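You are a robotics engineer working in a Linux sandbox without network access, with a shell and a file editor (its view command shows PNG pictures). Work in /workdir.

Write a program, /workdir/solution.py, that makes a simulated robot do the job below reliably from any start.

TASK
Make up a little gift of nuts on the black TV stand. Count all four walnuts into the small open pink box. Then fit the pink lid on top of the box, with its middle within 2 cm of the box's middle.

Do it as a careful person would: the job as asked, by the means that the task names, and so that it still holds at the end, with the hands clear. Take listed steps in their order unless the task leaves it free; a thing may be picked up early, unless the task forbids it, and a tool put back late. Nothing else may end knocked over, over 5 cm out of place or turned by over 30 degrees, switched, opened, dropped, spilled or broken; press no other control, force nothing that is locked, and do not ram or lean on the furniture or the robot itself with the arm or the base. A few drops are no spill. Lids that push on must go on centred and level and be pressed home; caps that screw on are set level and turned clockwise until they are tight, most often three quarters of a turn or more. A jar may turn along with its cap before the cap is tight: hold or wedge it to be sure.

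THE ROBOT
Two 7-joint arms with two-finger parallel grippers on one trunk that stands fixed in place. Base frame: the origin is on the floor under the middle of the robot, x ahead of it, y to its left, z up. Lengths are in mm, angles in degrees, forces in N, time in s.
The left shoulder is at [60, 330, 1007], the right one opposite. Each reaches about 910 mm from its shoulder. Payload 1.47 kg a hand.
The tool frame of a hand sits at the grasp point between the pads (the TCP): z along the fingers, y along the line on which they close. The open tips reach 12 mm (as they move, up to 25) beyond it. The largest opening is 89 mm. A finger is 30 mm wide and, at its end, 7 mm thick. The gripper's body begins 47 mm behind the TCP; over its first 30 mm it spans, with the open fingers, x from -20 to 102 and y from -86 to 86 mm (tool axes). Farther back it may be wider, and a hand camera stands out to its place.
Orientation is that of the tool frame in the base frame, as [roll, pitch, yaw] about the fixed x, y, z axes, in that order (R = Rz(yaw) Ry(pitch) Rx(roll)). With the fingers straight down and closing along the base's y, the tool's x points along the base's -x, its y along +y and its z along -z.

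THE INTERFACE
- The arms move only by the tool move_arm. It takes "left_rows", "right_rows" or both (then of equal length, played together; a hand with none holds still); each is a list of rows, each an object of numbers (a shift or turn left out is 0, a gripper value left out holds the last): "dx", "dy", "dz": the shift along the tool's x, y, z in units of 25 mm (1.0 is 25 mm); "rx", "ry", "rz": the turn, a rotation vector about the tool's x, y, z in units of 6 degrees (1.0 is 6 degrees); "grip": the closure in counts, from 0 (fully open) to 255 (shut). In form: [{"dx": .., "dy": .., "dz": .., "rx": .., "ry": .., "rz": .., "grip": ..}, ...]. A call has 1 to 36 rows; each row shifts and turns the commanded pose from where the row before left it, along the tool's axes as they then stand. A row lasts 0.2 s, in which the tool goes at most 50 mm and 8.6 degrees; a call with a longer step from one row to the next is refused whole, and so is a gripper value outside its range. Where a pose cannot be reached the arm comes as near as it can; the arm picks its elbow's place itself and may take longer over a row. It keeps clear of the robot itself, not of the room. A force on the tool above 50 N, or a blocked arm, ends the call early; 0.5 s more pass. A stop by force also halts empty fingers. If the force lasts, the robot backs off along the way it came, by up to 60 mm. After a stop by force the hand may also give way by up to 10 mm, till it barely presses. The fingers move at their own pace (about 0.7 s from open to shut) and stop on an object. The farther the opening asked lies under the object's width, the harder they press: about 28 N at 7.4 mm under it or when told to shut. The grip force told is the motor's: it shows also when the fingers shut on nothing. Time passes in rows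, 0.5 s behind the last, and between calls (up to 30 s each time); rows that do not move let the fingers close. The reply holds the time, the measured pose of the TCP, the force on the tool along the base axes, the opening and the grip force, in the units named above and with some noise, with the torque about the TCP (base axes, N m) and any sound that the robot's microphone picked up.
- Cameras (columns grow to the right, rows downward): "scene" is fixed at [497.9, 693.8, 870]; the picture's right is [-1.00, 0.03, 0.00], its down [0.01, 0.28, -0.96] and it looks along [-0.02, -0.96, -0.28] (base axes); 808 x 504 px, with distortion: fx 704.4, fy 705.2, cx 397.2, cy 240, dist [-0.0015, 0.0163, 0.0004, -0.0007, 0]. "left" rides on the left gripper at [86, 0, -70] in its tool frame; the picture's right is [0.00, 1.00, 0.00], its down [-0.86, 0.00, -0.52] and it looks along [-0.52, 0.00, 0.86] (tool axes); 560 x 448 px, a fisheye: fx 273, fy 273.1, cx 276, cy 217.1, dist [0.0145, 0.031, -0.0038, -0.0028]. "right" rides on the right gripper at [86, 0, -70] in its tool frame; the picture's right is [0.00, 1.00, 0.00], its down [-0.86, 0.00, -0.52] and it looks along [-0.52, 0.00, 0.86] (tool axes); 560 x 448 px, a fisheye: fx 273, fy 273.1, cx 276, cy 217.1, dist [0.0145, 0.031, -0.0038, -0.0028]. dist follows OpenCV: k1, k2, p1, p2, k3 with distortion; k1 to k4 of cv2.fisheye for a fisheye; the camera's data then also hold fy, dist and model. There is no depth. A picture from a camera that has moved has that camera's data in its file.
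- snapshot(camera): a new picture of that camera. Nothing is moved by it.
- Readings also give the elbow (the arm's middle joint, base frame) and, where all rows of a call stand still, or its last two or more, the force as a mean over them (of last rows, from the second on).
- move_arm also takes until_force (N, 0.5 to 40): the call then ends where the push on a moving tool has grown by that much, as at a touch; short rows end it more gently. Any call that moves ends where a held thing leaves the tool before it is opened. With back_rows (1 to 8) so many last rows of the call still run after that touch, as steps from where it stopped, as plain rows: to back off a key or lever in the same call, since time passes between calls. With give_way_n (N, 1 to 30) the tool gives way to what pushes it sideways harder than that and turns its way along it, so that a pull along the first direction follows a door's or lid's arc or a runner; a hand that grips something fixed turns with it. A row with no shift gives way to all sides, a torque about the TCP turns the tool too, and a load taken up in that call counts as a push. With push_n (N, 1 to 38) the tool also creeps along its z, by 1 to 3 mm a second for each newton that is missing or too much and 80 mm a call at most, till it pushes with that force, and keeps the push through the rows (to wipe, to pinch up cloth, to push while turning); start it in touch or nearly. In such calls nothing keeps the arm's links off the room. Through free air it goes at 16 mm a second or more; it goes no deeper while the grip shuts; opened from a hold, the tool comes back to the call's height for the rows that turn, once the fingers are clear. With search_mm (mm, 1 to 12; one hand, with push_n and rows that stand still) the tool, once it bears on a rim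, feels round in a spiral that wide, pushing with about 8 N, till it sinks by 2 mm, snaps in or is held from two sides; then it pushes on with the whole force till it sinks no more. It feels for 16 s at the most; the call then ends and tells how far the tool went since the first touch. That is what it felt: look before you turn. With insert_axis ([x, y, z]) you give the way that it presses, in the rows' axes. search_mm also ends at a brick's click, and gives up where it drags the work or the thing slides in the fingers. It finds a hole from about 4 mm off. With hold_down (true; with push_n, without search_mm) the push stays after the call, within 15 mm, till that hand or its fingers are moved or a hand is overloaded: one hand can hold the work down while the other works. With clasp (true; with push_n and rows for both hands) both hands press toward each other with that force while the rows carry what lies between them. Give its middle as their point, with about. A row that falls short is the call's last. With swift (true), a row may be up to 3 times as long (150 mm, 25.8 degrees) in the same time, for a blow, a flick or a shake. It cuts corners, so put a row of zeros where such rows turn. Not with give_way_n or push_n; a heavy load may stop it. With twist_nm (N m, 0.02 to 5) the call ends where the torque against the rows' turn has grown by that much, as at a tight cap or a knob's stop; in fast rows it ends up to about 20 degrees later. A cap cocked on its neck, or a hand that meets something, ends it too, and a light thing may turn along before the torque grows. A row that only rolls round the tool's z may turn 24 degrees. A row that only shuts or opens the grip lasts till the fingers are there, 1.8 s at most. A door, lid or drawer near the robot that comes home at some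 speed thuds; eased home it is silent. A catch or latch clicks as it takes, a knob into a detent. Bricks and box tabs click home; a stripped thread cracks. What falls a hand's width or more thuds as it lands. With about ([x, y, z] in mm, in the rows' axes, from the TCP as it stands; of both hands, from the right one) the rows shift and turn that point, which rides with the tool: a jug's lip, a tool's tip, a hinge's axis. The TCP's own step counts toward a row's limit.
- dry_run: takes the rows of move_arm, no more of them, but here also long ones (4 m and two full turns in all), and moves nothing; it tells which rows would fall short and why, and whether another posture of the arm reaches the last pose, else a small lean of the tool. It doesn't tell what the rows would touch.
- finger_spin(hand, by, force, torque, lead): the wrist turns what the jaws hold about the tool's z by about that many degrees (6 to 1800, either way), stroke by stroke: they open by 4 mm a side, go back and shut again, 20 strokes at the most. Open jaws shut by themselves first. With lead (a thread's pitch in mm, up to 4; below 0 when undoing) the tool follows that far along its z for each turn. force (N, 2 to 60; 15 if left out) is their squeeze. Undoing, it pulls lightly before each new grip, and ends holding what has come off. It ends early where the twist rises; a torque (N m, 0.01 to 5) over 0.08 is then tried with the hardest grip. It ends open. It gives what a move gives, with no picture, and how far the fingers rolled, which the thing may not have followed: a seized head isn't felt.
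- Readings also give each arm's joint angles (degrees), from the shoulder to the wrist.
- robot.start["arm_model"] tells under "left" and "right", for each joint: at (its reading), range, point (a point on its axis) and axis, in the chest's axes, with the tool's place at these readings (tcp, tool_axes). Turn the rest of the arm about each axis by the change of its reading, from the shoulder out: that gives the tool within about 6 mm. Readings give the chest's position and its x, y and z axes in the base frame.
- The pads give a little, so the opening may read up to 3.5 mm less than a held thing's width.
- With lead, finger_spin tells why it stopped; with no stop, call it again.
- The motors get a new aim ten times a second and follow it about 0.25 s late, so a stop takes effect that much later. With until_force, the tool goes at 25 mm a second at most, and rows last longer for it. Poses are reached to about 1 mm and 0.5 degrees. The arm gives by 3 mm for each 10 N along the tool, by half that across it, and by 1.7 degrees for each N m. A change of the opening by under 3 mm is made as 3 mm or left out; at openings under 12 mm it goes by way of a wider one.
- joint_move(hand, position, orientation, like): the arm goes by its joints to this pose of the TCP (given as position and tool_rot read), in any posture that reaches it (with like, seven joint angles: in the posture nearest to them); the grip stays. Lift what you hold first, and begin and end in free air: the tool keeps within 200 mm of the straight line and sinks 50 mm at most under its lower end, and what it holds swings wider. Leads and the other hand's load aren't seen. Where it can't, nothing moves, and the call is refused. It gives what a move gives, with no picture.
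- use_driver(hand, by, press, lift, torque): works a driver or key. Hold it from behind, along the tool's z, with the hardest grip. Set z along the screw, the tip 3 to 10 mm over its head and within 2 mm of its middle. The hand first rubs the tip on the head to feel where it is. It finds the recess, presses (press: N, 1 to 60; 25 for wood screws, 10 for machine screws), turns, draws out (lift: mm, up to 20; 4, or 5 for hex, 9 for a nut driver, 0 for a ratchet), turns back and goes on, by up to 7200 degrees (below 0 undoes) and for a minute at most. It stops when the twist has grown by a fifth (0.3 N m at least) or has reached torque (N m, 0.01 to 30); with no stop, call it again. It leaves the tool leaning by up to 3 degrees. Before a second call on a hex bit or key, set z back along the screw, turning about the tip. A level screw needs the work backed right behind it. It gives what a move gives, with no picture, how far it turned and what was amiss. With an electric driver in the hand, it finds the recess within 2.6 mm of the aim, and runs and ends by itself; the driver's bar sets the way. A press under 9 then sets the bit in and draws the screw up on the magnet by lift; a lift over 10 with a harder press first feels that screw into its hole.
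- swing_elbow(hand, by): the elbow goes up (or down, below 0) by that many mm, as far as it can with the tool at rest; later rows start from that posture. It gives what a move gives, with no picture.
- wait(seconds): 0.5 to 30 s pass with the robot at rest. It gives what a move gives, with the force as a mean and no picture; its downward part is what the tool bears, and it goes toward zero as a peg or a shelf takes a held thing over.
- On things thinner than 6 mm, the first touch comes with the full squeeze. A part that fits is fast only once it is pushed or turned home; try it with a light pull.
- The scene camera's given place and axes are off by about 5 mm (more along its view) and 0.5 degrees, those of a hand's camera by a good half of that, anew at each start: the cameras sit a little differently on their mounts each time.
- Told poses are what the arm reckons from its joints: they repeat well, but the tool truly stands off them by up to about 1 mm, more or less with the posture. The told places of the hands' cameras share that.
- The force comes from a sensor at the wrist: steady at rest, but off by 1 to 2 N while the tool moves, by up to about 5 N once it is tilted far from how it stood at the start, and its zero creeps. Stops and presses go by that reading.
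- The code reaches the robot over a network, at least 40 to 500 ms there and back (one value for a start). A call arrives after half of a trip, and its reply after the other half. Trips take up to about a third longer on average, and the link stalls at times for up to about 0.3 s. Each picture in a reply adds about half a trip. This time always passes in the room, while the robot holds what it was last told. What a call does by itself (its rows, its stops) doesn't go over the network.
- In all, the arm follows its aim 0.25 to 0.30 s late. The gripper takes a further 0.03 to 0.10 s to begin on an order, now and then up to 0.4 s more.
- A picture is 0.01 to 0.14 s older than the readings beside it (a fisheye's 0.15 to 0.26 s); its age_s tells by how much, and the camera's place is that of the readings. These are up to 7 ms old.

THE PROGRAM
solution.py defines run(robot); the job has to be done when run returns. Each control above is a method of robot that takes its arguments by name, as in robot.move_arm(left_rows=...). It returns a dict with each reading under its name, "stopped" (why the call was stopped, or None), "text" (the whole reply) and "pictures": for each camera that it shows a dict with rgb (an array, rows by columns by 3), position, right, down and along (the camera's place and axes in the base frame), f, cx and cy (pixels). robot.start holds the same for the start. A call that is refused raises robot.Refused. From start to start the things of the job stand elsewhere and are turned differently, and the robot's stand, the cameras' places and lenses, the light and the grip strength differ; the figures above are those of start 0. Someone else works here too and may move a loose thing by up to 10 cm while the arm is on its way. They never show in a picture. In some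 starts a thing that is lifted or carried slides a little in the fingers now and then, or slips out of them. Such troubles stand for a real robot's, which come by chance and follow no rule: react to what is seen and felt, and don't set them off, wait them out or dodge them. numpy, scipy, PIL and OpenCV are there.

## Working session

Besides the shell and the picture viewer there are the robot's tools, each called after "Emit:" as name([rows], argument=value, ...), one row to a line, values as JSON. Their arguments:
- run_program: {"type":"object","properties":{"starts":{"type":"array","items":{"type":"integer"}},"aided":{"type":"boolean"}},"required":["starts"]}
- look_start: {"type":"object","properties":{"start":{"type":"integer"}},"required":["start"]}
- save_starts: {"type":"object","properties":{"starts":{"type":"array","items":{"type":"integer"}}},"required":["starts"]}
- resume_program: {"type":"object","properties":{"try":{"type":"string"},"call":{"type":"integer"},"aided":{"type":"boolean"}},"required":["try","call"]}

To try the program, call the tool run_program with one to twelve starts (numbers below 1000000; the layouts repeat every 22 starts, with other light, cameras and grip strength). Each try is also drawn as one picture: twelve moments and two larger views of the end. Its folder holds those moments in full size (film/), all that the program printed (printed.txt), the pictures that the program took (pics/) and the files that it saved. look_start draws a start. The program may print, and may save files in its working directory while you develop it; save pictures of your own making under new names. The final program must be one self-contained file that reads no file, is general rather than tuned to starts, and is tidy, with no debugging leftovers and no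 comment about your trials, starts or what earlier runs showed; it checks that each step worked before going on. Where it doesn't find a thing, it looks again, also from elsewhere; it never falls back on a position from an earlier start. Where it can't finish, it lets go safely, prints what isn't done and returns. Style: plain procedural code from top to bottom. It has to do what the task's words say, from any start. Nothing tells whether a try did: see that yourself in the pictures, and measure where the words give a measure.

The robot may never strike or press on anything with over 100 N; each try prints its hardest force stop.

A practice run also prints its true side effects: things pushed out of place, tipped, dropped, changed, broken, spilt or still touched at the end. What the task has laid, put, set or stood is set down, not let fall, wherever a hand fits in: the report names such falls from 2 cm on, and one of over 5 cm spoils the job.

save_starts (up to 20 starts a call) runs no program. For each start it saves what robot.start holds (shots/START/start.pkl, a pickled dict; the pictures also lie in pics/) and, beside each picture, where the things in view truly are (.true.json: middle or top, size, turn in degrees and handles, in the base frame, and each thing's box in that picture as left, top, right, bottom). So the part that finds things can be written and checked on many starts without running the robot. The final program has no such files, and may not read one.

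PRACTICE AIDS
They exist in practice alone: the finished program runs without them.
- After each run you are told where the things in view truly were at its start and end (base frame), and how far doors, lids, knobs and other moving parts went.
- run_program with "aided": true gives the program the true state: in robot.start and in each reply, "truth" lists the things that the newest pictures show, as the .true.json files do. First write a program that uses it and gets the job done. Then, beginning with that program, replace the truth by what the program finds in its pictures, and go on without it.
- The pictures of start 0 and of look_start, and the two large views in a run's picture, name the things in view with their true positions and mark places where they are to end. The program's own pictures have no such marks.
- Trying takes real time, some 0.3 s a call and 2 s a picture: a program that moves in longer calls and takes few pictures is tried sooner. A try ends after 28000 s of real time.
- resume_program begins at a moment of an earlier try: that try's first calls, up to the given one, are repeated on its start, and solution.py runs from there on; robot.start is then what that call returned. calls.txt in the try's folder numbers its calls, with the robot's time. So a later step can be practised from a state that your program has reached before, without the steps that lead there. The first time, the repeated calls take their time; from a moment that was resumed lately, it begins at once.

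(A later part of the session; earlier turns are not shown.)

```bash
cd /workdir && cat src/c_plan.py
```

```text
# ---------------------------------------------------------------- planning

def cramp(gap):
    """Cost of having little room."""
    return 0.05 * np.maximum(25 - gap, 0) ** 2


def change_cost(hand):
    """Cost of bringing a hand into the work."""
    return 10 * world[hand]["parked"] + 15 * (not world[hand]["calibrated"])


def plan_stroke(hand, strokes, costs, balls, things, close=()):
    """Pick the best of many strokes (n, k, 4, 4), each a short run of tool poses.

    The hand keeps well away from the things and may just pass the close solids.
    Returns the stroke's index, its cost, its poses and the posture it begins in, or None.
    """
    solids = furniture() + things + other_arm(hand, parked=True)
    shoulder = apply(inverse(strokes), [world[hand]["points"][0]])[..., 0, :]
    stretch = np.hypot(norm(shoulder[..., :2]) - 76, shoulder[..., 2] + 247).max(1)
    order = np.flatnonzero(stretch < WRIST_REACH)
    order = order[np.argsort(costs[order], kind="stable")]
    costs = costs + 0.3 * np.maximum(stretch - (WRIST_REACH - 30), 0)
    fitting = []
    for first in range(0, len(order), 1500):
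        batch = order[first:first + 1500]
        if len(close):
            batch = batch[clearance(apply(strokes[batch], balls[:, :3]), balls[:, 3], close).min(1) > 0]
        if not len(batch):
            continue
        room = hand_clearance(hand, strokes[batch], balls, solids).min(1)
        costs[batch] += cramp(room)
        fitting.extend(batch[room > 0])
        if len(fitting) > 300:
            break
    fitting = np.array(sorted(fitting, key=costs.__getitem__), int)

    best = None
    for first in range(0, min(len(fitting), 600), 40):
        batch = fitting[first:first + 40]
        if best is not None and (best["cost"] < costs[batch[0]] + 15 or first >= 160):
            break
        joints = np.tile(joints_now(hand), (len(batch), 1, 1))
        joints = np.concatenate([joints, first_guesses(hand, strokes[batch, 0])], 1)
        batch = np.repeat(batch, joints.shape[1])
        joints = joints.reshape(-1, 7)
        path, good = [], np.ones(len(batch), bool)
        for k in range(strokes.shape[1]):
            joints, reached = reach(hand, strokes[batch, k], joints, 8 if k else 22)
            good &= reached
            path.append(joints)
        path = np.stack(path, 1)
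        good &= np.abs(np.diff(path, axis=1)).max((1, 2), initial=0) < 45
        if not good.any():
            continue
        batch, path = batch[good], path[good]
        centres = arm_balls(hand, forward(hand, path.reshape(-1, 7))[0])
        room = clearance(centres, ARM_BALLS[:, 4], solids).reshape(len(batch), -1).min(1)
        slack = np.minimum(path - JOINT_LOW, JOINT_HIGH - path).min(1)
        total = (costs[batch] + cramp(room) + 0.2 * np.maximum(50 - room, 0)
                 + 0.6 * np.maximum(20 - slack[:, [0, 1, 2, 4, 5, 6]], 0).sum(1)
                 + 0.5 * np.maximum(15 - np.abs(path[:, :, 5]).min(1), 0)
                 + 0.03 * np.abs(path[:, 0, [2, 4]]).sum(1) + 0.02 * np.abs(path[:, 0] - joints_now(hand)).sum(1))
        total[room <= 0] = np.inf
        i = np.argmin(total)
        if total[i] < (np.inf if best is None else best["cost"]):
            best = {"hand": hand, "index": batch[i], "cost": total[i], "poses": strokes[batch[i]], "joints": path[i, 0]}
    return best


def plan_park(hand):
    """A place at the arm's own side, out of the other's way, with the camera toward the stand."""
    x, y, z, turn, tilt = combinations((270, 310, 350, 400), (250, 310, 370, 430, 490), (800, 860, 920),
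                                       (-25, 0, 25), (0, -15))
    middle = apply(world["stand"], [STAND_MIDDLE])[0]
    yaw = np.degrees(np.arctan2(SIDE[hand] * y - middle[1], x - middle[0])) + turn
    costs = 0.15 * (490 - y) + 0.1 * x + 0.05 * (920 - z) + 0.3 * np.abs(turn) + 0.3 * np.abs(tilt)
    return plan_stroke(hand, pose(x, SIDE[hand] * y, z, yaw, -tilt, 180)[:, None], costs, hand_balls(OPEN), [])


def plan_look(hand, target, distance=230.0, earlier=()):
    """A clear view of a point, from as steeply above as can be had and unlike the earlier views."""
    yaw, tilt, aim, side, stretch = combinations(np.arange(0, 360, 20), (-15, 0, 15, 30, 45), (5, 18, 31),
                                                 (-18, 0, 18), (1, 1.3, 1.7))
    sight = pose(pitch=-aim, roll=side)[:, :3, 2] * (distance * stretch)[:, None]
    tools = pose(*target, yaw, -tilt, 180) @ pose(*-(CAMERA + sight).T)
    way = apply(tools, [CAMERA])[:, 0] - target
    hidden = clearance(target + way[:, None] * np.linspace(0.3, 1, 9)[:, None], 0, furniture())
    way /= norm(way)[:, None]
    costs = (0.012 * np.degrees(np.arccos(way[:, 2].clip(-1, 1))) ** 2 + 40 * (stretch - 1) + 0.2 * np.abs(side)
             + 0.2 * (31 - aim) + 2.0 * np.maximum(30 - hidden, 0))
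    for view in earlier:
        before = view["frame"][:3, 3] - target
        costs += 1.5 * np.maximum(32 - np.degrees(np.arccos((way @ before / norm(before)).clip(-1, 1))), 0)
        costs += 0.5 * np.maximum(70 - np.abs(wrap(yaw - heading(view["tool"]))), 0)
    load = world[hand]["load"]
    balls = hand_balls(OPEN if load is None else gap_now(hand), load) + (0, 0, 0, 8)
    costs += 0.5 * np.maximum(RIM + 50 - apply(tools, [(0, 0, 25)])[:, 0, 2], 0)
    return plan_stroke(hand, tools[:, None], costs, balls, loose_things())


def plan_nut_pick(hand, nut):
    """A grasp near the fingertips, tilted as far as the bowl, the TV or the reach ask for."""
    yaw, tilt, side = combinations(np.arange(0, 360, 10), np.r_[-50:-36:2, -35:71:5], (-8, 0, 8))
    sine, cosine = np.sin(np.radians(np.abs(tilt))), np.cos(np.radians(tilt))
    lift = 32 * np.sin(np.radians(np.abs(side)))
    depth = np.where(side == 0, 8.0, 6.5)
    edge = np.minimum((13 - lift - depth * cosine) / np.maximum(sine, 0.01), 16)
    seats = np.stack([-np.sign(tilt) * (16 - edge), 0 * tilt, finger_root(34) + 61 - depth], 1)
    grasps = pose(*nut["at"], yaw, -tilt, 180 + side) @ pose(*-seats.T)
    strokes = grasps[:, None] @ pose(z=np.array([-75, -50, -25, 0]))
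    strokes[:, 0, 2, 3] += 15
    costs = 0.008 * (tilt - 5) ** 2 + 1.0 * np.abs(side) + 1000 * (edge < 6)
    for tried in nut["tried"]:
        costs += 30 * (np.abs(wrap(yaw - tried, 180)) < 25)
    others = [nut_column(other) for other in world["nuts"] if other is not nut]
    if nut["at"][2] < np.mean(NUT_LEVELS):
        others.append(tray_block(TOP + TRAY[2]))
    keep = np.flatnonzero(costs < 1000)
    plan = plan_stroke(hand, strokes[keep], costs[keep], hand_balls(NUT_GAP), loose_things(world["nuts"]), others)
    if plan is not None:
        plan["seat"] = seats[keep][plan["index"]]
    return plan


def plan_nut_relay(pick, nut):
    """Set a picked walnut down on a free part of the tablet case, away from the bowl, for the other hand."""
    x, y, yaw = combinations((-50, -25, 0, 25, 50), (-20, 0, 20), np.arange(-90, 91, 15))
    spots = apply(world["tray"], np.stack([x, y, 0 * x + NUT_LEVELS[0] - TOP], 1))
    strokes = pose(*spots.T, yaw)[:, None] @ pose(*-nut["at"]) @ pick["poses"]
    gain = norm(spots[:, :2] - world["bowl"][:2]) - norm(nut["at"][:2] - world["bowl"][:2])
    keep = gain > 25
    balls = hand_balls(NUT_GAP, [(*pick["seat"], NUT_RADIUS)])
    return plan_stroke(pick["hand"], strokes[keep], (0.1 * np.abs(yaw) - 0.5 * gain)[keep], balls, loose_things([nut]))


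def plan_nut_release(hand, box, seat, gap, spot):
    """A way into the box for a held walnut that ends as near to a spot in it as the fingers allow."""
    yaw, tilt, side, x, y, level = combinations(np.arange(0, 360, 15), (-20, -10, 0, 10, 20, 27, 34, 42), (-10, 0, 10),
                                                (1, 0.6, 0, -0.6), (0.95, 0.7, 0.4, 0, -0.4, -0.8), (43, 48, 53, 58, 62))
    offset = np.stack([x * spot[0], y * spot[1], level], 1)
    ends = box @ pose(*offset.T, yaw, -tilt, 180 + side) @ pose(*-seat)
    back = ends[:, :3, 2] * -0.5 + (0, 0, 0.5)
    back *= ((BOX[2] + 38 - level) / back[:, 2])[:, None]
    strokes = shifted(ends[:, None], back[:, None] * np.array([1, 0.55, 0.25, 0])[:, None])
    costs = (0.1 * np.maximum(level - spot[2], 0) ** 2 + 0.5 * (level - 43) + 1.5 * norm(offset[:, :2] - spot[:2])
             + 0.006 * tilt ** 2 + 0.2 * np.abs(side) + 0.6 * np.abs(wrap(yaw - 90, 180)))
    opened = hand_balls(gap + 10)  # the fingers' ends must not jam between the walls as they let go
    balls = np.vstack([hand_balls(gap + 7, [(*seat, NUT_RADIUS)]), opened[opened[:, 2] > finger_root(gap) + 20]])
    return plan_stroke(hand, strokes, costs, balls, loose_things([world["box"]]), box_walls(box))


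def lid_balls(hold):
    """The held lid as balls in the tool frame."""
    x, y = combinations(np.linspace(-37, 37, 5), np.linspace(-32, 32, 4))
    return np.column_stack([apply(hold, np.stack([x, y, 0 * x + 8], 1)), 0 * x + 10])


def lid_hold(tilt, offset):
    """The lid's pose in the tool frame, for a tilt about the closing line and an offset along the lid."""
    sine, cosine = np.sin(np.radians(tilt)), np.cos(np.radians(tilt))
    tip = finger_root(LID[1]) + 61
    height = 3.5 + tip * cosine + 16 * abs(sine)
    return inverse(pose(offset - (height - 9) * sine / cosine * 0.5, 0, height, 0, -tilt, 180))


def both_ways(frames):
    return (np.reshape(frames, (-1, 1, 4, 4)) @ pose(yaw=np.array([0, 180]))).reshape(-1, 4, 4)


def plan_lid_take(hand, hold, lids, costs):
    """Come down with open fingers on the lid, lying at one of the given poses."""
    grasps = lids @ inverse(hold)
    back = grasps[:, :3, 2] * -0.5 + (0, 0, 0.5)
    strokes = shifted(grasps[:, None], back[:, None] * np.array([70, 35, 0])[:, None])
    boxed = world["lid"][2, 3] > RIM - 30
    things = loose_things([world["lid"], world["box"]])
    return plan_stroke(hand, strokes, costs, hand_balls(OPEN), things, [thing_block(world["box"], BOX, 3 - 3 * boxed)])


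def lay_paths():
    """The lid's way onto the box, in the box's frame, for each corner that may lead: (4, 7, 4, 4).

    It waits beside the box, hooks its lowered corner over the box's corner, draws it snug, levels and sinks.
    """
    x, y = (side[:, None] for side in combinations((-1, 1), (-1, 1)))
    outside, level, tilt = np.array([(0, 20, 0), (4, 8, 4), (4, -3.5, 4), (-4, -3.5, 4), (-4, -3.5, 0), (-4, -12, 0)]).T
    corner = LID[:2] / 2 - WALL
    paths = (pose(x * (corner[0] + outside), y * (corner[1] + outside), BOX[2] + level, 0, x * tilt, -y * tilt)
             @ pose(-x * corner[0], -y * corner[1]))
    return np.concatenate([shifted(paths[:, :1], (-55, 0, 0)), paths], 1)


def plan_lid_lay(hand, hold, boxes, costs, tried=()):
    """Bring the held lid over the box, standing at one of the given poses, and down onto it."""
    lids = (both_ways(boxes)[:, None, None] @ lay_paths()).reshape(-1, 7, 4, 4)
    costs = np.repeat(costs, 8) + 25.0 * np.isin(np.arange(len(lids)) % 4, tried)
    things = loose_things([world["box"], world["lid"]])
    strokes = lids @ inverse(hold)
    plan = plan_stroke(hand, strokes[:, [0, 2, 4, 6]], costs, hand_balls(LID[1], lid_balls(hold)), things)
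    return plan and dict(plan, hold=hold, box=boxes[plan["index"] // 8], lids=lids[plan["index"]])


def lid_holds():
    """The ways to hold the lid, with their costs, the plainest first."""
    tilts, offsets = combinations((0, 10, 20, 29, 37, 45, 53, -10, -20), (0, 18))
    costs = 0.008 * tilts ** 2 + 0.8 * offsets + 0.5 * np.maximum(-tilts, 0)
    return [(costs[i], lid_hold(tilts[i], -np.copysign(offsets[i], tilts[i]))) for i in np.argsort(costs)]


def lay_plans(boxes, costs):
    """Every hand and hold that can lay the lid on the box at one of the given poses, the best first."""
    plans = [plan_lid_lay(hand, hold, boxes, costs + cost) for hand in HANDS for cost, hold in lid_holds()]
    return sorted(filter(None, plans), key=lambda plan: plan["cost"])


def slide_path(source, targets, steps):
    """Poses along straight slides from a source to each target: (n, steps, 4, 4)."""
    share = np.linspace(0, 1, steps)
    turn = wrap(heading(targets) - heading(source), 180)[:, None] * share
    way = (targets[:, None, :3, 3] - source[:3, 3]) * share[:, None]
    return shifted(source @ pose(yaw=turn), way)


def free_slides(name, size, targets):
    """Whether the box or lid can slide to each target, staying on the stand and clear of the rest."""
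    x, y = combinations(np.linspace(-0.5, 0.5, 5), np.linspace(-0.5, 0.5, 5))
    points = apply(slide_path(world[name], targets, 6), np.stack([x * size[0], y * size[1], 0 * x + 8], 1))
    room = clearance(points, 0, loose_things([world[name]]) + furniture() + [tray_block(RIM)])
    on_top = inside_stand(points).min(-1)
    return ((room.min(1) >= np.minimum(room[:, 0] - 2, 8)) & (on_top.min(1) >= np.minimum(on_top[:, 0] - 2, 8)))


def plan_lid_drag(hand, target):
    """Set two fingertips on the lid's top and slide it to the target."""
    yaw, tilt, offset = combinations(np.arange(0, 360, 15), (0, 15, 25, 35, 45, 55, -15), (0, -14))
    corner = np.stack([-16 * np.sign(tilt), 0 * tilt, 0 * tilt + finger_root(36) + 61], 1)
    touch = pose(yaw=yaw) @ pose(offset, 0, LID[2], 0, -tilt, 180) @ pose(*-corner.T)
    strokes = slide_path(world["lid"], target[None], 4)[:, [0, 0, 1, 2, 3, 3]] @ touch[:, None]
    strokes[:, [0, -1], 2, 3] += 40
    costs = 0.008 * tilt ** 2 + 0.6 * np.abs(offset)
    return plan_stroke(hand, strokes, costs, hand_balls(36), loose_things([world["lid"]]))


def plan_box_slide(hand, target):
    """Pinch one of the box's walls and slide the box to the target."""
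    yaw, side, tilt, offset = combinations((0, 90, 180, 270), (-1, 1), (0, 15, 25, 35, 45, -15), (0, -10, 10))
    wall = (np.where(yaw % 180 == 0, BOX[1], BOX[0]) - WALL) / 2
    pinch = pose(yaw=yaw) @ pose(offset, side * wall, BOX[2] - 8, 0, -tilt, 180) @ pose(z=-12)
    strokes = slide_path(world["box"], target[None], 3)[:, [0, 0, 1, 2, 2]] @ pinch[:, None]
    balls = hand_balls(26)
    fits = clearance(apply(strokes[:, 1], balls[:, :3]), balls[:, 3], box_walls(world["box"])) > 2
    strokes[:, [0, -1], 2, 3] += 45
    costs = 0.008 * tilt ** 2 + 0.5 * np.abs(offset)
    return plan_stroke(hand, strokes[fits], costs[fits], balls, loose_things([world["box"]]))


def plan_press(hand, x=0.0, y=0.0):
    """Bring the nearly shut fingertips straight down on a spot of the lid on the box."""
    yaw, tilt = combinations(np.arange(0, 360, 15), (0, 10, 20, 28, 36, 44, 52, -15))
    corner = np.stack([-16 * np.sign(tilt), 0 * tilt, 0 * tilt + finger_root(16) + 61], 1)
    touch = world["box"] @ pose(x, y, LID_HOME + LID[2] - TOP, yaw, -tilt, 180) @ pose(*-corner.T)
    strokes = shifted(touch[:, None], np.array([(0, 0, 36), (0, 0, 0)]))
    return plan_stroke(hand, strokes, 0.012 * tilt ** 2, hand_balls(16), loose_things([world["box"], world["lid"]]))


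def best_of(planner, *arguments):
    """The cheaper of the two hands' plans; the hand that is at work already is favoured."""
    plans = filter(None, (planner(hand, *arguments) for hand in HANDS))
    return min(plans, key=lambda plan: plan["cost"] + change_cost(plan["hand"]), default=None)


def plan_better_box_place():
    """A slide of the box to where the hands can fill and close it, within its allowance of where it first stood."""
    x, y, yaw = combinations(np.arange(-30, 31, 10), np.arange(-30, 31, 10), (-22, -11, 0, 11, 22))
    targets = shifted(world["box_home"] @ pose(yaw=yaw), np.stack([x, y, 0 * x], 1))
    change = apart(targets, world["box"]) + np.abs(wrap(heading(targets) - heading(world["box"]), 180))
    keep = (np.hypot(x, y) < 33) & (change > 8) & free_slides("box", BOX, targets)
    if not keep.any():
        return None
    options = []
    for lay in lay_plans(targets[keep], (0.5 * np.hypot(x, y) + 0.4 * np.abs(yaw))[keep])[:4]:
        slide = best_of(plan_box_slide, lay["box"])
        release = best_of(plan_nut_release, lay["box"], NUT_SEAT, NUT_WIDTH, BOX_SPOTS[0])
        if slide is not None and (release is not None or world["boxed"] >= NUT_COUNT):
            options.append(dict(slide, target=lay["box"], cost=lay["cost"] + 0.3 * slide["cost"]))
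    return min(options, key=lambda option: option["cost"], default=None)


def plan_better_lid_place(lays):
    """A drag of the lid to where it can be taken in a hold that suits one of the lays."""
    x, y, yaw = combinations(np.arange(-150, 151, 25), np.arange(-150, 151, 25), np.arange(-90, 90, 15))
    targets = shifted(world["lid"] @ pose(yaw=yaw), np.stack([x, y, 0 * x], 1))
    keep = free_slides("lid", LID, targets)
    targets, costs = targets[keep], (0.25 * np.hypot(x, y) + 0.2 * np.abs(yaw))[keep]
    takes = []
    for lay in lays[:5]:
        take = plan_lid_take(lay["hand"], lay["hold"], both_ways(targets), np.repeat(costs, 2))
        if take is not None:
            takes.append((take["cost"] + lay["cost"], take["index"] // 2))
    for _, index in sorted(takes):
        drag = best_of(plan_lid_drag, targets[index])
        if drag is not None:
            return dict(drag, target=targets[index])
    return None
```

```bash
cd /workdir && cat src/d_vision.py src/e_things.py
```

```text
# ---------------------------------------------------------------- cameras

def make_view(name, picture):
    """A picture with its camera, its colour maps and a mask of what the robot itself does not hide."""
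    frame = np.eye(4)
    axes = np.array([picture["right"], picture["down"], picture["along"]], float)
    frame[:3, :3] = Rotation.from_matrix(axes.T).as_matrix()
    frame[:3, 3] = picture["position"]
    rgb = cv2.GaussianBlur(np.asarray(picture["rgb"], np.float32), (0, 0), 0.7)
    some = rgb[::3, ::3].reshape(-1, 3)
    grey = some[(some.max(1) < 245) & (some.max(1) > 60) & (some.min(1) > 0.72 * some.max(1))]
    rgb /= np.median(grey / grey.mean(1, keepdims=True), 0)
    red, green, blue = np.moveaxis(rgb, -1, 0)
    view = {"name": name, "frame": frame, "rgb": rgb, "fisheye": picture["model"] == "fisheye",
            "focal": np.array([picture["f"], picture["fy"]], float), "dist": np.array(picture["dist"], float),
            "centre": np.array([picture["cx"], picture["cy"]], float)}
    view["tool"] = tool_now(name) if name in HANDS else None
    hue = (green - blue) / np.maximum(red - np.minimum(green, blue), 1)
    pink = (red > 1.35 * green + 6) & (red > 1.15 * blue) & (hue < 0.06)
    brightest = np.percentile((red - green)[pink], 90) if pink.any() else 0
    view["pink"] = pink & (red - green > max(22, 0.33 * brightest))
    view["brown"] = (red > 1.42 * blue + 4) & (hue > 0.25) & (hue < 0.72)
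    view["tan"] = view["brown"] & (red > 24)
    view["purple"] = (blue > 1.45 * green + 6) & (red > 1.12 * green) & (blue > red)
    view["free"] = free_mask(view)
    return view


def camera_frame(view, mount=None):
    if view["name"] not in HANDS:
        return view["frame"]
    return view["frame"] @ pose(*(world[view["name"]]["mount"] if mount is None else mount))


def project(view, points, mount=None):
    """Pixels of points (..., 3); points behind the camera land outside the picture."""
    frame = camera_frame(view, mount)
    local = (np.asarray(points, float) - frame[:3, 3]) @ frame[:3, :3]
    k = view["dist"]
    if view["fisheye"]:
        off = norm(local[..., :2]) + 1e-9
        angle = np.minimum(np.arctan2(off, local[..., 2]), 1.6)
        flat = local[..., :2] * (angle * np.polyval([k[3], k[2], k[1], k[0], 1], angle ** 2) / off)[..., None]
    else:
        flat = np.clip(local[..., :2] / np.maximum(local[..., 2:], 1e-3), -1.2, 1.2)
        squared = (flat ** 2).sum(-1, keepdims=True)
        tangent = np.array([k[3], k[2]])
        flat = (flat * (np.polyval([k[4], k[1], k[0], 1], squared) + 2 * (flat @ tangent)[..., None])
                + tangent * squared)
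    return view["centre"] + view["focal"] * flat


def sight_lines(view, pixels):
    """Unit directions of the rays through pixels (n, 2)."""
    pixels = np.asarray(pixels, float).reshape(-1, 1, 2)
    matrix = np.diag([*view["focal"], 1.0])
    matrix[:2, 2] = view["centre"]
    undistort = cv2.fisheye.undistortPoints if view["fisheye"] else cv2.undistortPoints
    flat = undistort(pixels, matrix, view["dist"][:4 if view["fisheye"] else 5]).reshape(-1, 2)
    rays = np.column_stack([flat, np.ones(len(flat))]) @ camera_frame(view)[:3, :3].T
    return rays / norm(rays)[:, None]


def at_height(eye, ray, height):
    return eye + ray * (height - eye[2]) / min(ray[2], -1e-3)


def sample(image, pixels):
    """The image's values at pixels (..., 2), zero outside it."""
    flat = np.reshape(pixels, (-1, 2)).astype(np.float32)
    grid = np.vstack([flat, np.zeros((1024 - len(flat) % 1024, 2), np.float32)]).reshape(-1, 1024, 2)
    values = cv2.remap(np.asarray(image, np.float32), grid, None, cv2.INTER_LINEAR)
    return values.reshape(-1, *image.shape[2:])[:len(flat)].reshape(np.shape(pixels)[:-1] + image.shape[2:])


def free_mask(view):
    free = np.ones(view["rgb"].shape[:2], np.uint8)
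    if view["fisheye"]:
        rows, columns = np.indices(free.shape)
        free[np.hypot(columns - view["centre"][0], rows - view["centre"][1]) > 1.05 * view["focal"][0]] = 0
    eye = camera_frame(view)[:3, 3]
    ring = np.linspace(0, 2 * np.pi, 12, endpoint=False)[:, None]
    for hand in HANDS:
        links, tool, _, _ = forward(hand, joints_now(hand)[None])
        balls = hand_balls(gap_now(hand), world[hand]["load"])
        centres = np.vstack([arm_balls(hand, links)[0], apply(tool[0], balls[:, :3])])
        for centre, radius in zip(centres, np.concatenate([ARM_BALLS[:, 4], balls[:, 3]]) + 4):
            way = centre - eye
            if norm(way) > 1.2 * radius and way @ view["frame"][:3, 2] > 0:
                across = np.linalg.svd(way[None])[2][1:] * radius / np.sqrt(1 - (radius / norm(way)) ** 2)
                outline = project(view, centre + np.cos(ring) * across[0] + np.sin(ring) * across[1])
                cv2.fillPoly(free, [outline.astype(np.int32)], 0)
    return free


# ---------------------------------------------------------------- finding the furniture

def match_outline(views, height, outline, headings, middle, span, step):
    """Where a level outline best follows the pictures' edges. Returns its pose and a score."""
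    half = int(norm(outline).max() / step) + 3
    reach_px = int(span / step)
    ticks = np.arange(-half - reach_px, half + reach_px + 1) * step
    x, y = np.meshgrid(middle[0] + ticks, middle[1] + ticks)
    plane = np.stack([x, y, 0 * x + height], -1)
    edges = np.zeros(x.shape + (2,), np.float32)
    for view in views:
        pixels = project(view, plane)
        light = cv2.GaussianBlur(np.log(sample(view["rgb"], pixels).max(-1) + 12), (0, 0), 1.1)
        slope = cv2.Sobel(light, cv2.CV_32F, 1, 0) + 1j * cv2.Sobel(light, cv2.CV_32F, 0, 1)
        line = slope ** 2 / (np.abs(slope) + 1e-6) / (np.abs(slope) + 0.4)
        free = cv2.erode((sample(view["free"], pixels) > 0.99).astype(np.uint8), np.ones((7, 7)))
        edges += np.dstack([line.real, line.imag]) * free[..., None]
    best = (-np.inf, None)
    for angle in headings:
        corners = outline @ pose(yaw=angle)[:2, :2].T / step + half
        pattern = np.zeros((2 * half + 1, 2 * half + 1, 2), np.float32)
        for first, second in zip(corners, np.roll(corners, -1, 0)):
            across = 2 * np.arctan2(*(second - first)[::-1]) + np.pi
            ends = [tuple(np.round(16 * corner).astype(int).tolist()) for corner in (first, second)]
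            cv2.line(pattern, *ends, (np.cos(across), np.sin(across)), 1, cv2.LINE_8, 4)
        scores = cv2.matchTemplate(edges, pattern, cv2.TM_CCORR) / (pattern ** 2).sum()
        _, score, _, (i, j) = cv2.minMaxLoc(scores)
        if score > best[0]:
            best = (score, pose(middle[0] + (i - reach_px) * step, middle[1] + (j - reach_px) * step, 0, angle))
    return best[1], best[0]


def refine_stand(views, rough):
    turns, middle = heading(rough) + np.arange(-3, 3.1, 0.25), apply(rough, [STAND_MIDDLE])[0]
    frame, score = match_outline(views, TOP, STAND_OUTLINE - STAND_MIDDLE[:2], turns, middle, 20, 2.0)
    return frame @ pose(*-STAND_MIDDLE), score


def find_stand(views):
    frame, _ = match_outline(views, TOP, STAND_OUTLINE - STAND_MIDDLE[:2], np.arange(-90, 90, 2.0), (600, 0), 600, 7.0)
    return refine_stand(views, frame @ pose(*-STAND_MIDDLE))


def find_bowl(views):
    turn = np.linspace(0, 2 * np.pi, 48, endpoint=False)
    circle = (BOWL_RADIUS - 2) * np.stack([np.cos(turn), np.sin(turn)], 1)
    frame, _ = match_outline(views, BOWL_RIM, circle, [0], apply(world["stand"], [STAND_MIDDLE])[0], 380, 4.0)
    frame, score = match_outline(views, BOWL_RIM, circle, [0], frame[:2, 3], 12, 2.0)
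    return frame[:3, 3], score


def find_ball(views):
    """The paperweight, or None if no picture shows it."""
    found = []
    for view in views:
        count, _, stats, middles = cv2.connectedComponentsWithStats(view["purple"].astype(np.uint8))
        for i in np.flatnonzero(stats[1:count, cv2.CC_STAT_AREA] > 80) + 1:
            eye = camera_frame(view)[:3, 3]
            point = at_height(eye, sight_lines(view, middles[i])[0], TOP + 31)
            whole = np.pi * (BALL_RADIUS * view["focal"][0] / norm(point - eye)) ** 2
            if inside_stand(point) > 0:
                found.append((min(stats[i, cv2.CC_STAT_AREA] / whole, 0.9) / norm(point - eye), point))
    return max(found, key=lambda item: item[0])[1] if found else None


# ---------------------------------------------------------------- finding box, lid and walnuts

def block_edges(size, count):
    """Points along a block's edges, with each edge's direction and the normals of its two faces."""
    points, along, first, second = [], [], [], []
    for axis in range(3):
        for one, two in zip(*combinations((-1, 1), (-1, 1))):
            way, face, other = np.roll(np.eye(3), -axis, 0) * [[1], [one], [two]]
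            for share in np.linspace(-0.42, 0.42, max(2, round(count * size[axis] / 80))):
                points.append((way * share + (face + other) / 2) * size + (0, 0, size[2] / 2))
                along.append(way)
                first.append(face)
                second.append(other)
    return np.array(points), np.array(along), np.array(first), np.array(second)


def rim_edges(count):
    """The inner edges of the box's rim, in the form of block_edges."""
    points, along, first, second = block_edges(BOX - (2 * WALL, 2 * WALL, 0), count)
    top = points[:, 2] > BOX[2] - 1
    inward = -(first + second)[top] * (1, 1, 0)
    return points[top], along[top], 0 * inward + (0, 0, 1), inward


def hits_block(frames, size, eye, points):
    """Whether the rays from the eye through points (m, 3), given in each block's frame, meet the block."""
    eye = apply(inverse(frames), [eye])
    way = points - eye + 1e-9
    low = (np.array([-0.5, -0.5, 0]) * size - eye) / way
    high = (np.array([0.5, 0.5, 1]) * size - eye) / way
    return np.minimum(low, high).max(-1) < np.maximum(low, high).min(-1)


def without_block(view, frame, size):
    """The view with a block's silhouette masked out."""
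    if frame is None:
        return view
    pixels = project(view, apply(frame @ pose(z=-3), block_edges(size + 6, 12)[0]))
    return dict(view, free=cv2.fillConvexPoly(view["free"].copy(), cv2.convexHull(pixels.astype(np.int32)), 0))


def silhouette_scores(views, frames, size):
    """How well blocks at the given poses explain the pink in the pictures, and how much of them is in view."""
    points, _, first, second = block_edges(size, 4)
    x, y = combinations((-0.25, 0.25), (-0.25, 0.25))
    inner = np.vstack([points - 3 * (first + second), np.stack([x, y, 0 * x + 1], 1) * size])
    outer = points + 5 * (first + second)
    score, seen = np.zeros(len(frames)), np.zeros(len(frames))
    for view in views:
        eye = camera_frame(view)[:3, 3]
        vote = np.dstack([(2 * view["pink"] - 1) * view["free"], view["free"]])
        beside = ~hits_block(frames, size + (4, 4, 2), eye, outer)
        lit = np.ones((len(frames), len(inner)), bool)
        if size is BOX:
            lit &= ~hits_block(shifted(frames, (0, 0, BOX[2])), BOX * (0.9, 0.9, 0.01), eye, inner - (0, 0, BOX[2]))
            lit |= np.abs(inner[:, 2] - BOX[2] + 3) < 1
        within, around = ((sample(vote, project(view, apply(frames, spots))) * used[..., None]).sum(1)
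                          / np.maximum(used.sum(1), 1)[:, None] for spots, used in ((inner, lit), (outer, beside)))
        score += (within[:, 0] - around[:, 0]) / 2
        seen += (within[:, 1] + around[:, 1]) / 2
    return score, seen


def search_block(views, size, height):
    """Search the whole stand for the box or lid. Returns its rough pose, or None, and a score."""
    x, y = combinations(np.arange(0, 370, 8), np.arange(-412, 413, 8))
    spots = apply(world["stand"], np.stack([x, y, 0 * x + height], 1))
    ring = apply(pose(yaw=np.arange(0, 360, 30)), [(34, 0, size[2] - 3)])[:, 0]
    votes = sum(sample(view["pink"] * view["free"], project(view, spots[:, None] + ring)).mean(1) for view in views)
    spots = spots[(votes > max(0.2, 0.6 * votes.max())) & (inside_stand(spots) > 10)]
    if not len(spots):
        return None, 0.0
    frames = pose(*spots.T[:, :, None], np.arange(0, 180, 15)).reshape(-1, 4, 4)
    scores, _ = silhouette_scores(views, frames, size)
    frames = frames[np.argsort(-scores)[:12]]
    for step in (4, 2):
        x, y, yaw = combinations((-step, 0, step), (-step, 0, step), (-1.2 * step, 0, 1.2 * step))
        frames = (frames[:, None] @ pose(x, y, 0, yaw)).reshape(-1, 4, 4)
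        scores, seen = silhouette_scores(views, frames, size)
        frames = frames[np.argsort(-scores)[:6]]
    best = np.argmax(scores)
    return (frames[0], scores[best]) if scores[best] > max(0.25, 0.4 * seen[best]) else (None, 0.0)


def search_box_and_lid(views):
    """Both are the same pink, so each is sought first in turn and the better pair is kept."""
    pairs = []
    for sizes in ((BOX, LID), (LID, BOX)):
        first, first_score = search_block(views, sizes[0], TOP)
        second, second_score = search_block([without_block(view, first, sizes[0]) for view in views], sizes[1], TOP)
        pairs.append((first_score + second_score, (first, second) if sizes[0] is BOX else (second, first)))
    return max(pairs, key=lambda pair: pair[0])[1]


def trace_outline(view, frame, size, span, mount):
    """Find the block's outline near where it is expected.

    Returns points of the block, the pixels found for them, the normals there, whether each was found,
    and the number of the edge that each belongs to (-1 where it need not show).
    """
    edges = zip(block_edges(size, 22), rim_edges(22)) if size is BOX else zip(block_edges(size, 22))
    points, along, first, second = map(np.vstack, edges)
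    to_eye = apply(inverse(frame), [camera_frame(view, mount)[:3, 3]]) - points
    outline = ((first * to_eye).sum(1) > 0) != ((second * to_eye).sum(1) > 0)
    points, along, outward, to_eye = points[outline], along[outline], (first + second)[outline], to_eye[outline]
    pixels, ahead, outside = (project(view, apply(frame, points + step), mount) for step in (0, along, outward))
    normals = (ahead - pixels)[:, ::-1] * (1, -1)
    normals *= (np.sign((normals * (outside - pixels)).sum(1)) / (norm(normals) + 1e-9))[:, None]
    steps = np.arange(-span - 2, span + 2.1, 0.5)
    lines = pixels[:, None] + normals[:, None] * steps[:, None]
    shown = sample(view["free"], lines).min(1) > 0.5
    chroma = sample(view["rgb"][..., 0] - view["rgb"][..., 1], lines)
    drop = chroma[:, :-6] - chroma[:, 6:]
    rows, peak = np.arange(len(points)), drop[:, 1:-1].argmax(1) + 1
    before, top, after = (drop[rows, peak + k] for k in (-1, 0, 1))
    offset = steps[peak + 3] + 0.25 * np.clip((after - before) / (2 * top - before - after + 1e-6), -1, 1)
    found = pixels + normals * offset[:, None]
    good = (shown & (top > 0.3 * chroma[rows, peak]) & (top > 10) & (top >= np.maximum(before, after))
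            & (sample(view["pink"], found - 2 * normals) > 0.3))
    inner = (outward * points)[:, :2].sum(1) < 0
    if size is BOX:  # label and reflection may hide the lower edges; the inner rim stands out only from above
        shown &= (points[:, 2] > size[2] - 1) & (~inner | (to_eye[:, 2] > 0.7 * norm(to_eye[:, :2])))
    return points, found, normals, good, np.where(shown, (outward + 1) @ (1, 3, 9) + 27 * inner, -1)


def fit_block(views, frame, size, freedom, mount_freedom=1e-3):
    """Refine a block's pose on its outline in one hand's pictures.

    freedom gives how far it may be off in x, y, z, yaw, pitch and roll. Returns the pose, the camera's mount
    correction, the doubt that remains about the block's place, and the shares of the whole outline and of its
    worst edge that agree with the pictures.
    """
    mount = world[views[0]["name"]]["mount"]
    spread = np.concatenate([freedom, mount_freedom * np.array([3.0, 3.0, 3.0, 0.35, 0.35, 0.35])])
    guess = np.zeros(12)

    def misses(values, traces):
        change = values * spread
        moved = frame @ pose(*change[:6])
        return [((project(view, apply(moved, points), mount + change[6:]) - found) * normals).sum(1) * good
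                for view, (points, found, normals, good, _) in zip(views, traces)]

    def costs(values, traces, scale):
        return np.concatenate([scale * np.arcsinh(np.concatenate(misses(values, traces)) / scale), values])

    for span in (14, 8, 4, 3):
        change = guess * spread
        traces = [trace_outline(view, frame @ pose(*change[:6]), size, span, mount + change[6:]) for view in views]
        result = least_squares(costs, guess, args=(traces, span / 6), max_nfev=15)
        guess = result.x
    agreeing = [(good & (np.abs(miss) < 1.5))[edges == edge]
                for miss, (_, _, _, good, edges) in zip(misses(guess, traces), traces) for edge in set(edges) - {-1}]
    doubt = np.sqrt(np.diag(np.linalg.inv(result.jac.T @ result.jac)))[:3] * spread[:3]
    return {"pose": frame @ pose(*(guess * spread)[:6]), "mount": mount + (guess * spread)[6:], "doubt": doubt.max(),
            "share": sum(map(np.sum, agreeing)) / max(sum(map(len, agreeing)), 25),
            "worst": min((edge.mean() for edge in agreeing if len(edge) > 6), default=0)}


def nut_rays(view):
    """Rays to the walnuts that a picture shows on the stand, each with how much of a whole walnut it shows."""
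    eye = camera_frame(view)[:3, 3]
    edge = np.vstack([np.linspace(a, b, 30) for a, b in zip(STAND_OUTLINE, np.roll(STAND_OUTLINE, -1, 0))])
    edge = apply(world["stand"], np.column_stack([edge, np.full(len(edge), TOP)]))
    region = cv2.fillPoly(np.zeros_like(view["free"]), [project(view, edge).astype(np.int32)], 1)
    mask = cv2.morphologyEx((view["tan"] * region).astype(np.uint8), cv2.MORPH_CLOSE, np.ones((3, 3)))
    depth = cv2.distanceTransform(mask, cv2.DIST_L2, 5)
    pixels = np.stack([columns, rows], 1)
    discs = []
    while depth.max() > 3 and len(discs) < 12:
        _, inner, _, middle = cv2.minMaxLoc(depth)
        point = at_height(eye, sight_lines(view, middle)[0], NUT_LEVELS[0])
        radius = view["focal"][0] * 16 / norm(point - eye)
        if 0.5 * radius < inner < 1.6 * radius:
            discs.append((middle, radius))
        cv2.circle(depth, middle, int(max(1.45 * min(radius, 1.3 * inner), inner) + 1), 0, -1)
    found = []
    for middle, radius in discs:
        distance = norm(pixels - middle)
        nearest = np.min([norm(pixels - other) for other, _ in discs], 0)
        own = pixels[(distance < 1.5 * radius) & (distance <= nearest)]
        found.append((sight_lines(view, own.mean(0))[0], len(own) / (np.pi * radius ** 2)))
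    return found


def nut_share(view, seat):
    """How much of the place between the fingertips shows a walnut's colour."""
    x, y = combinations(np.linspace(-8, 8, 7), np.linspace(-8, 8, 7))
    points = apply(view["tool"], [seat]) + np.stack([x, y], 1) @ view["frame"][:3, :2].T
    return sample(view["brown"], project(view, points)).mean()


def through_opening(eye, ray):
    if world["box"] is None:
        return False
    local = apply(inverse(world["box"]), [at_height(eye, ray, RIM)])[0]
    return bool((np.abs(local[:2]) < BOX[:2] / 2).all())
```

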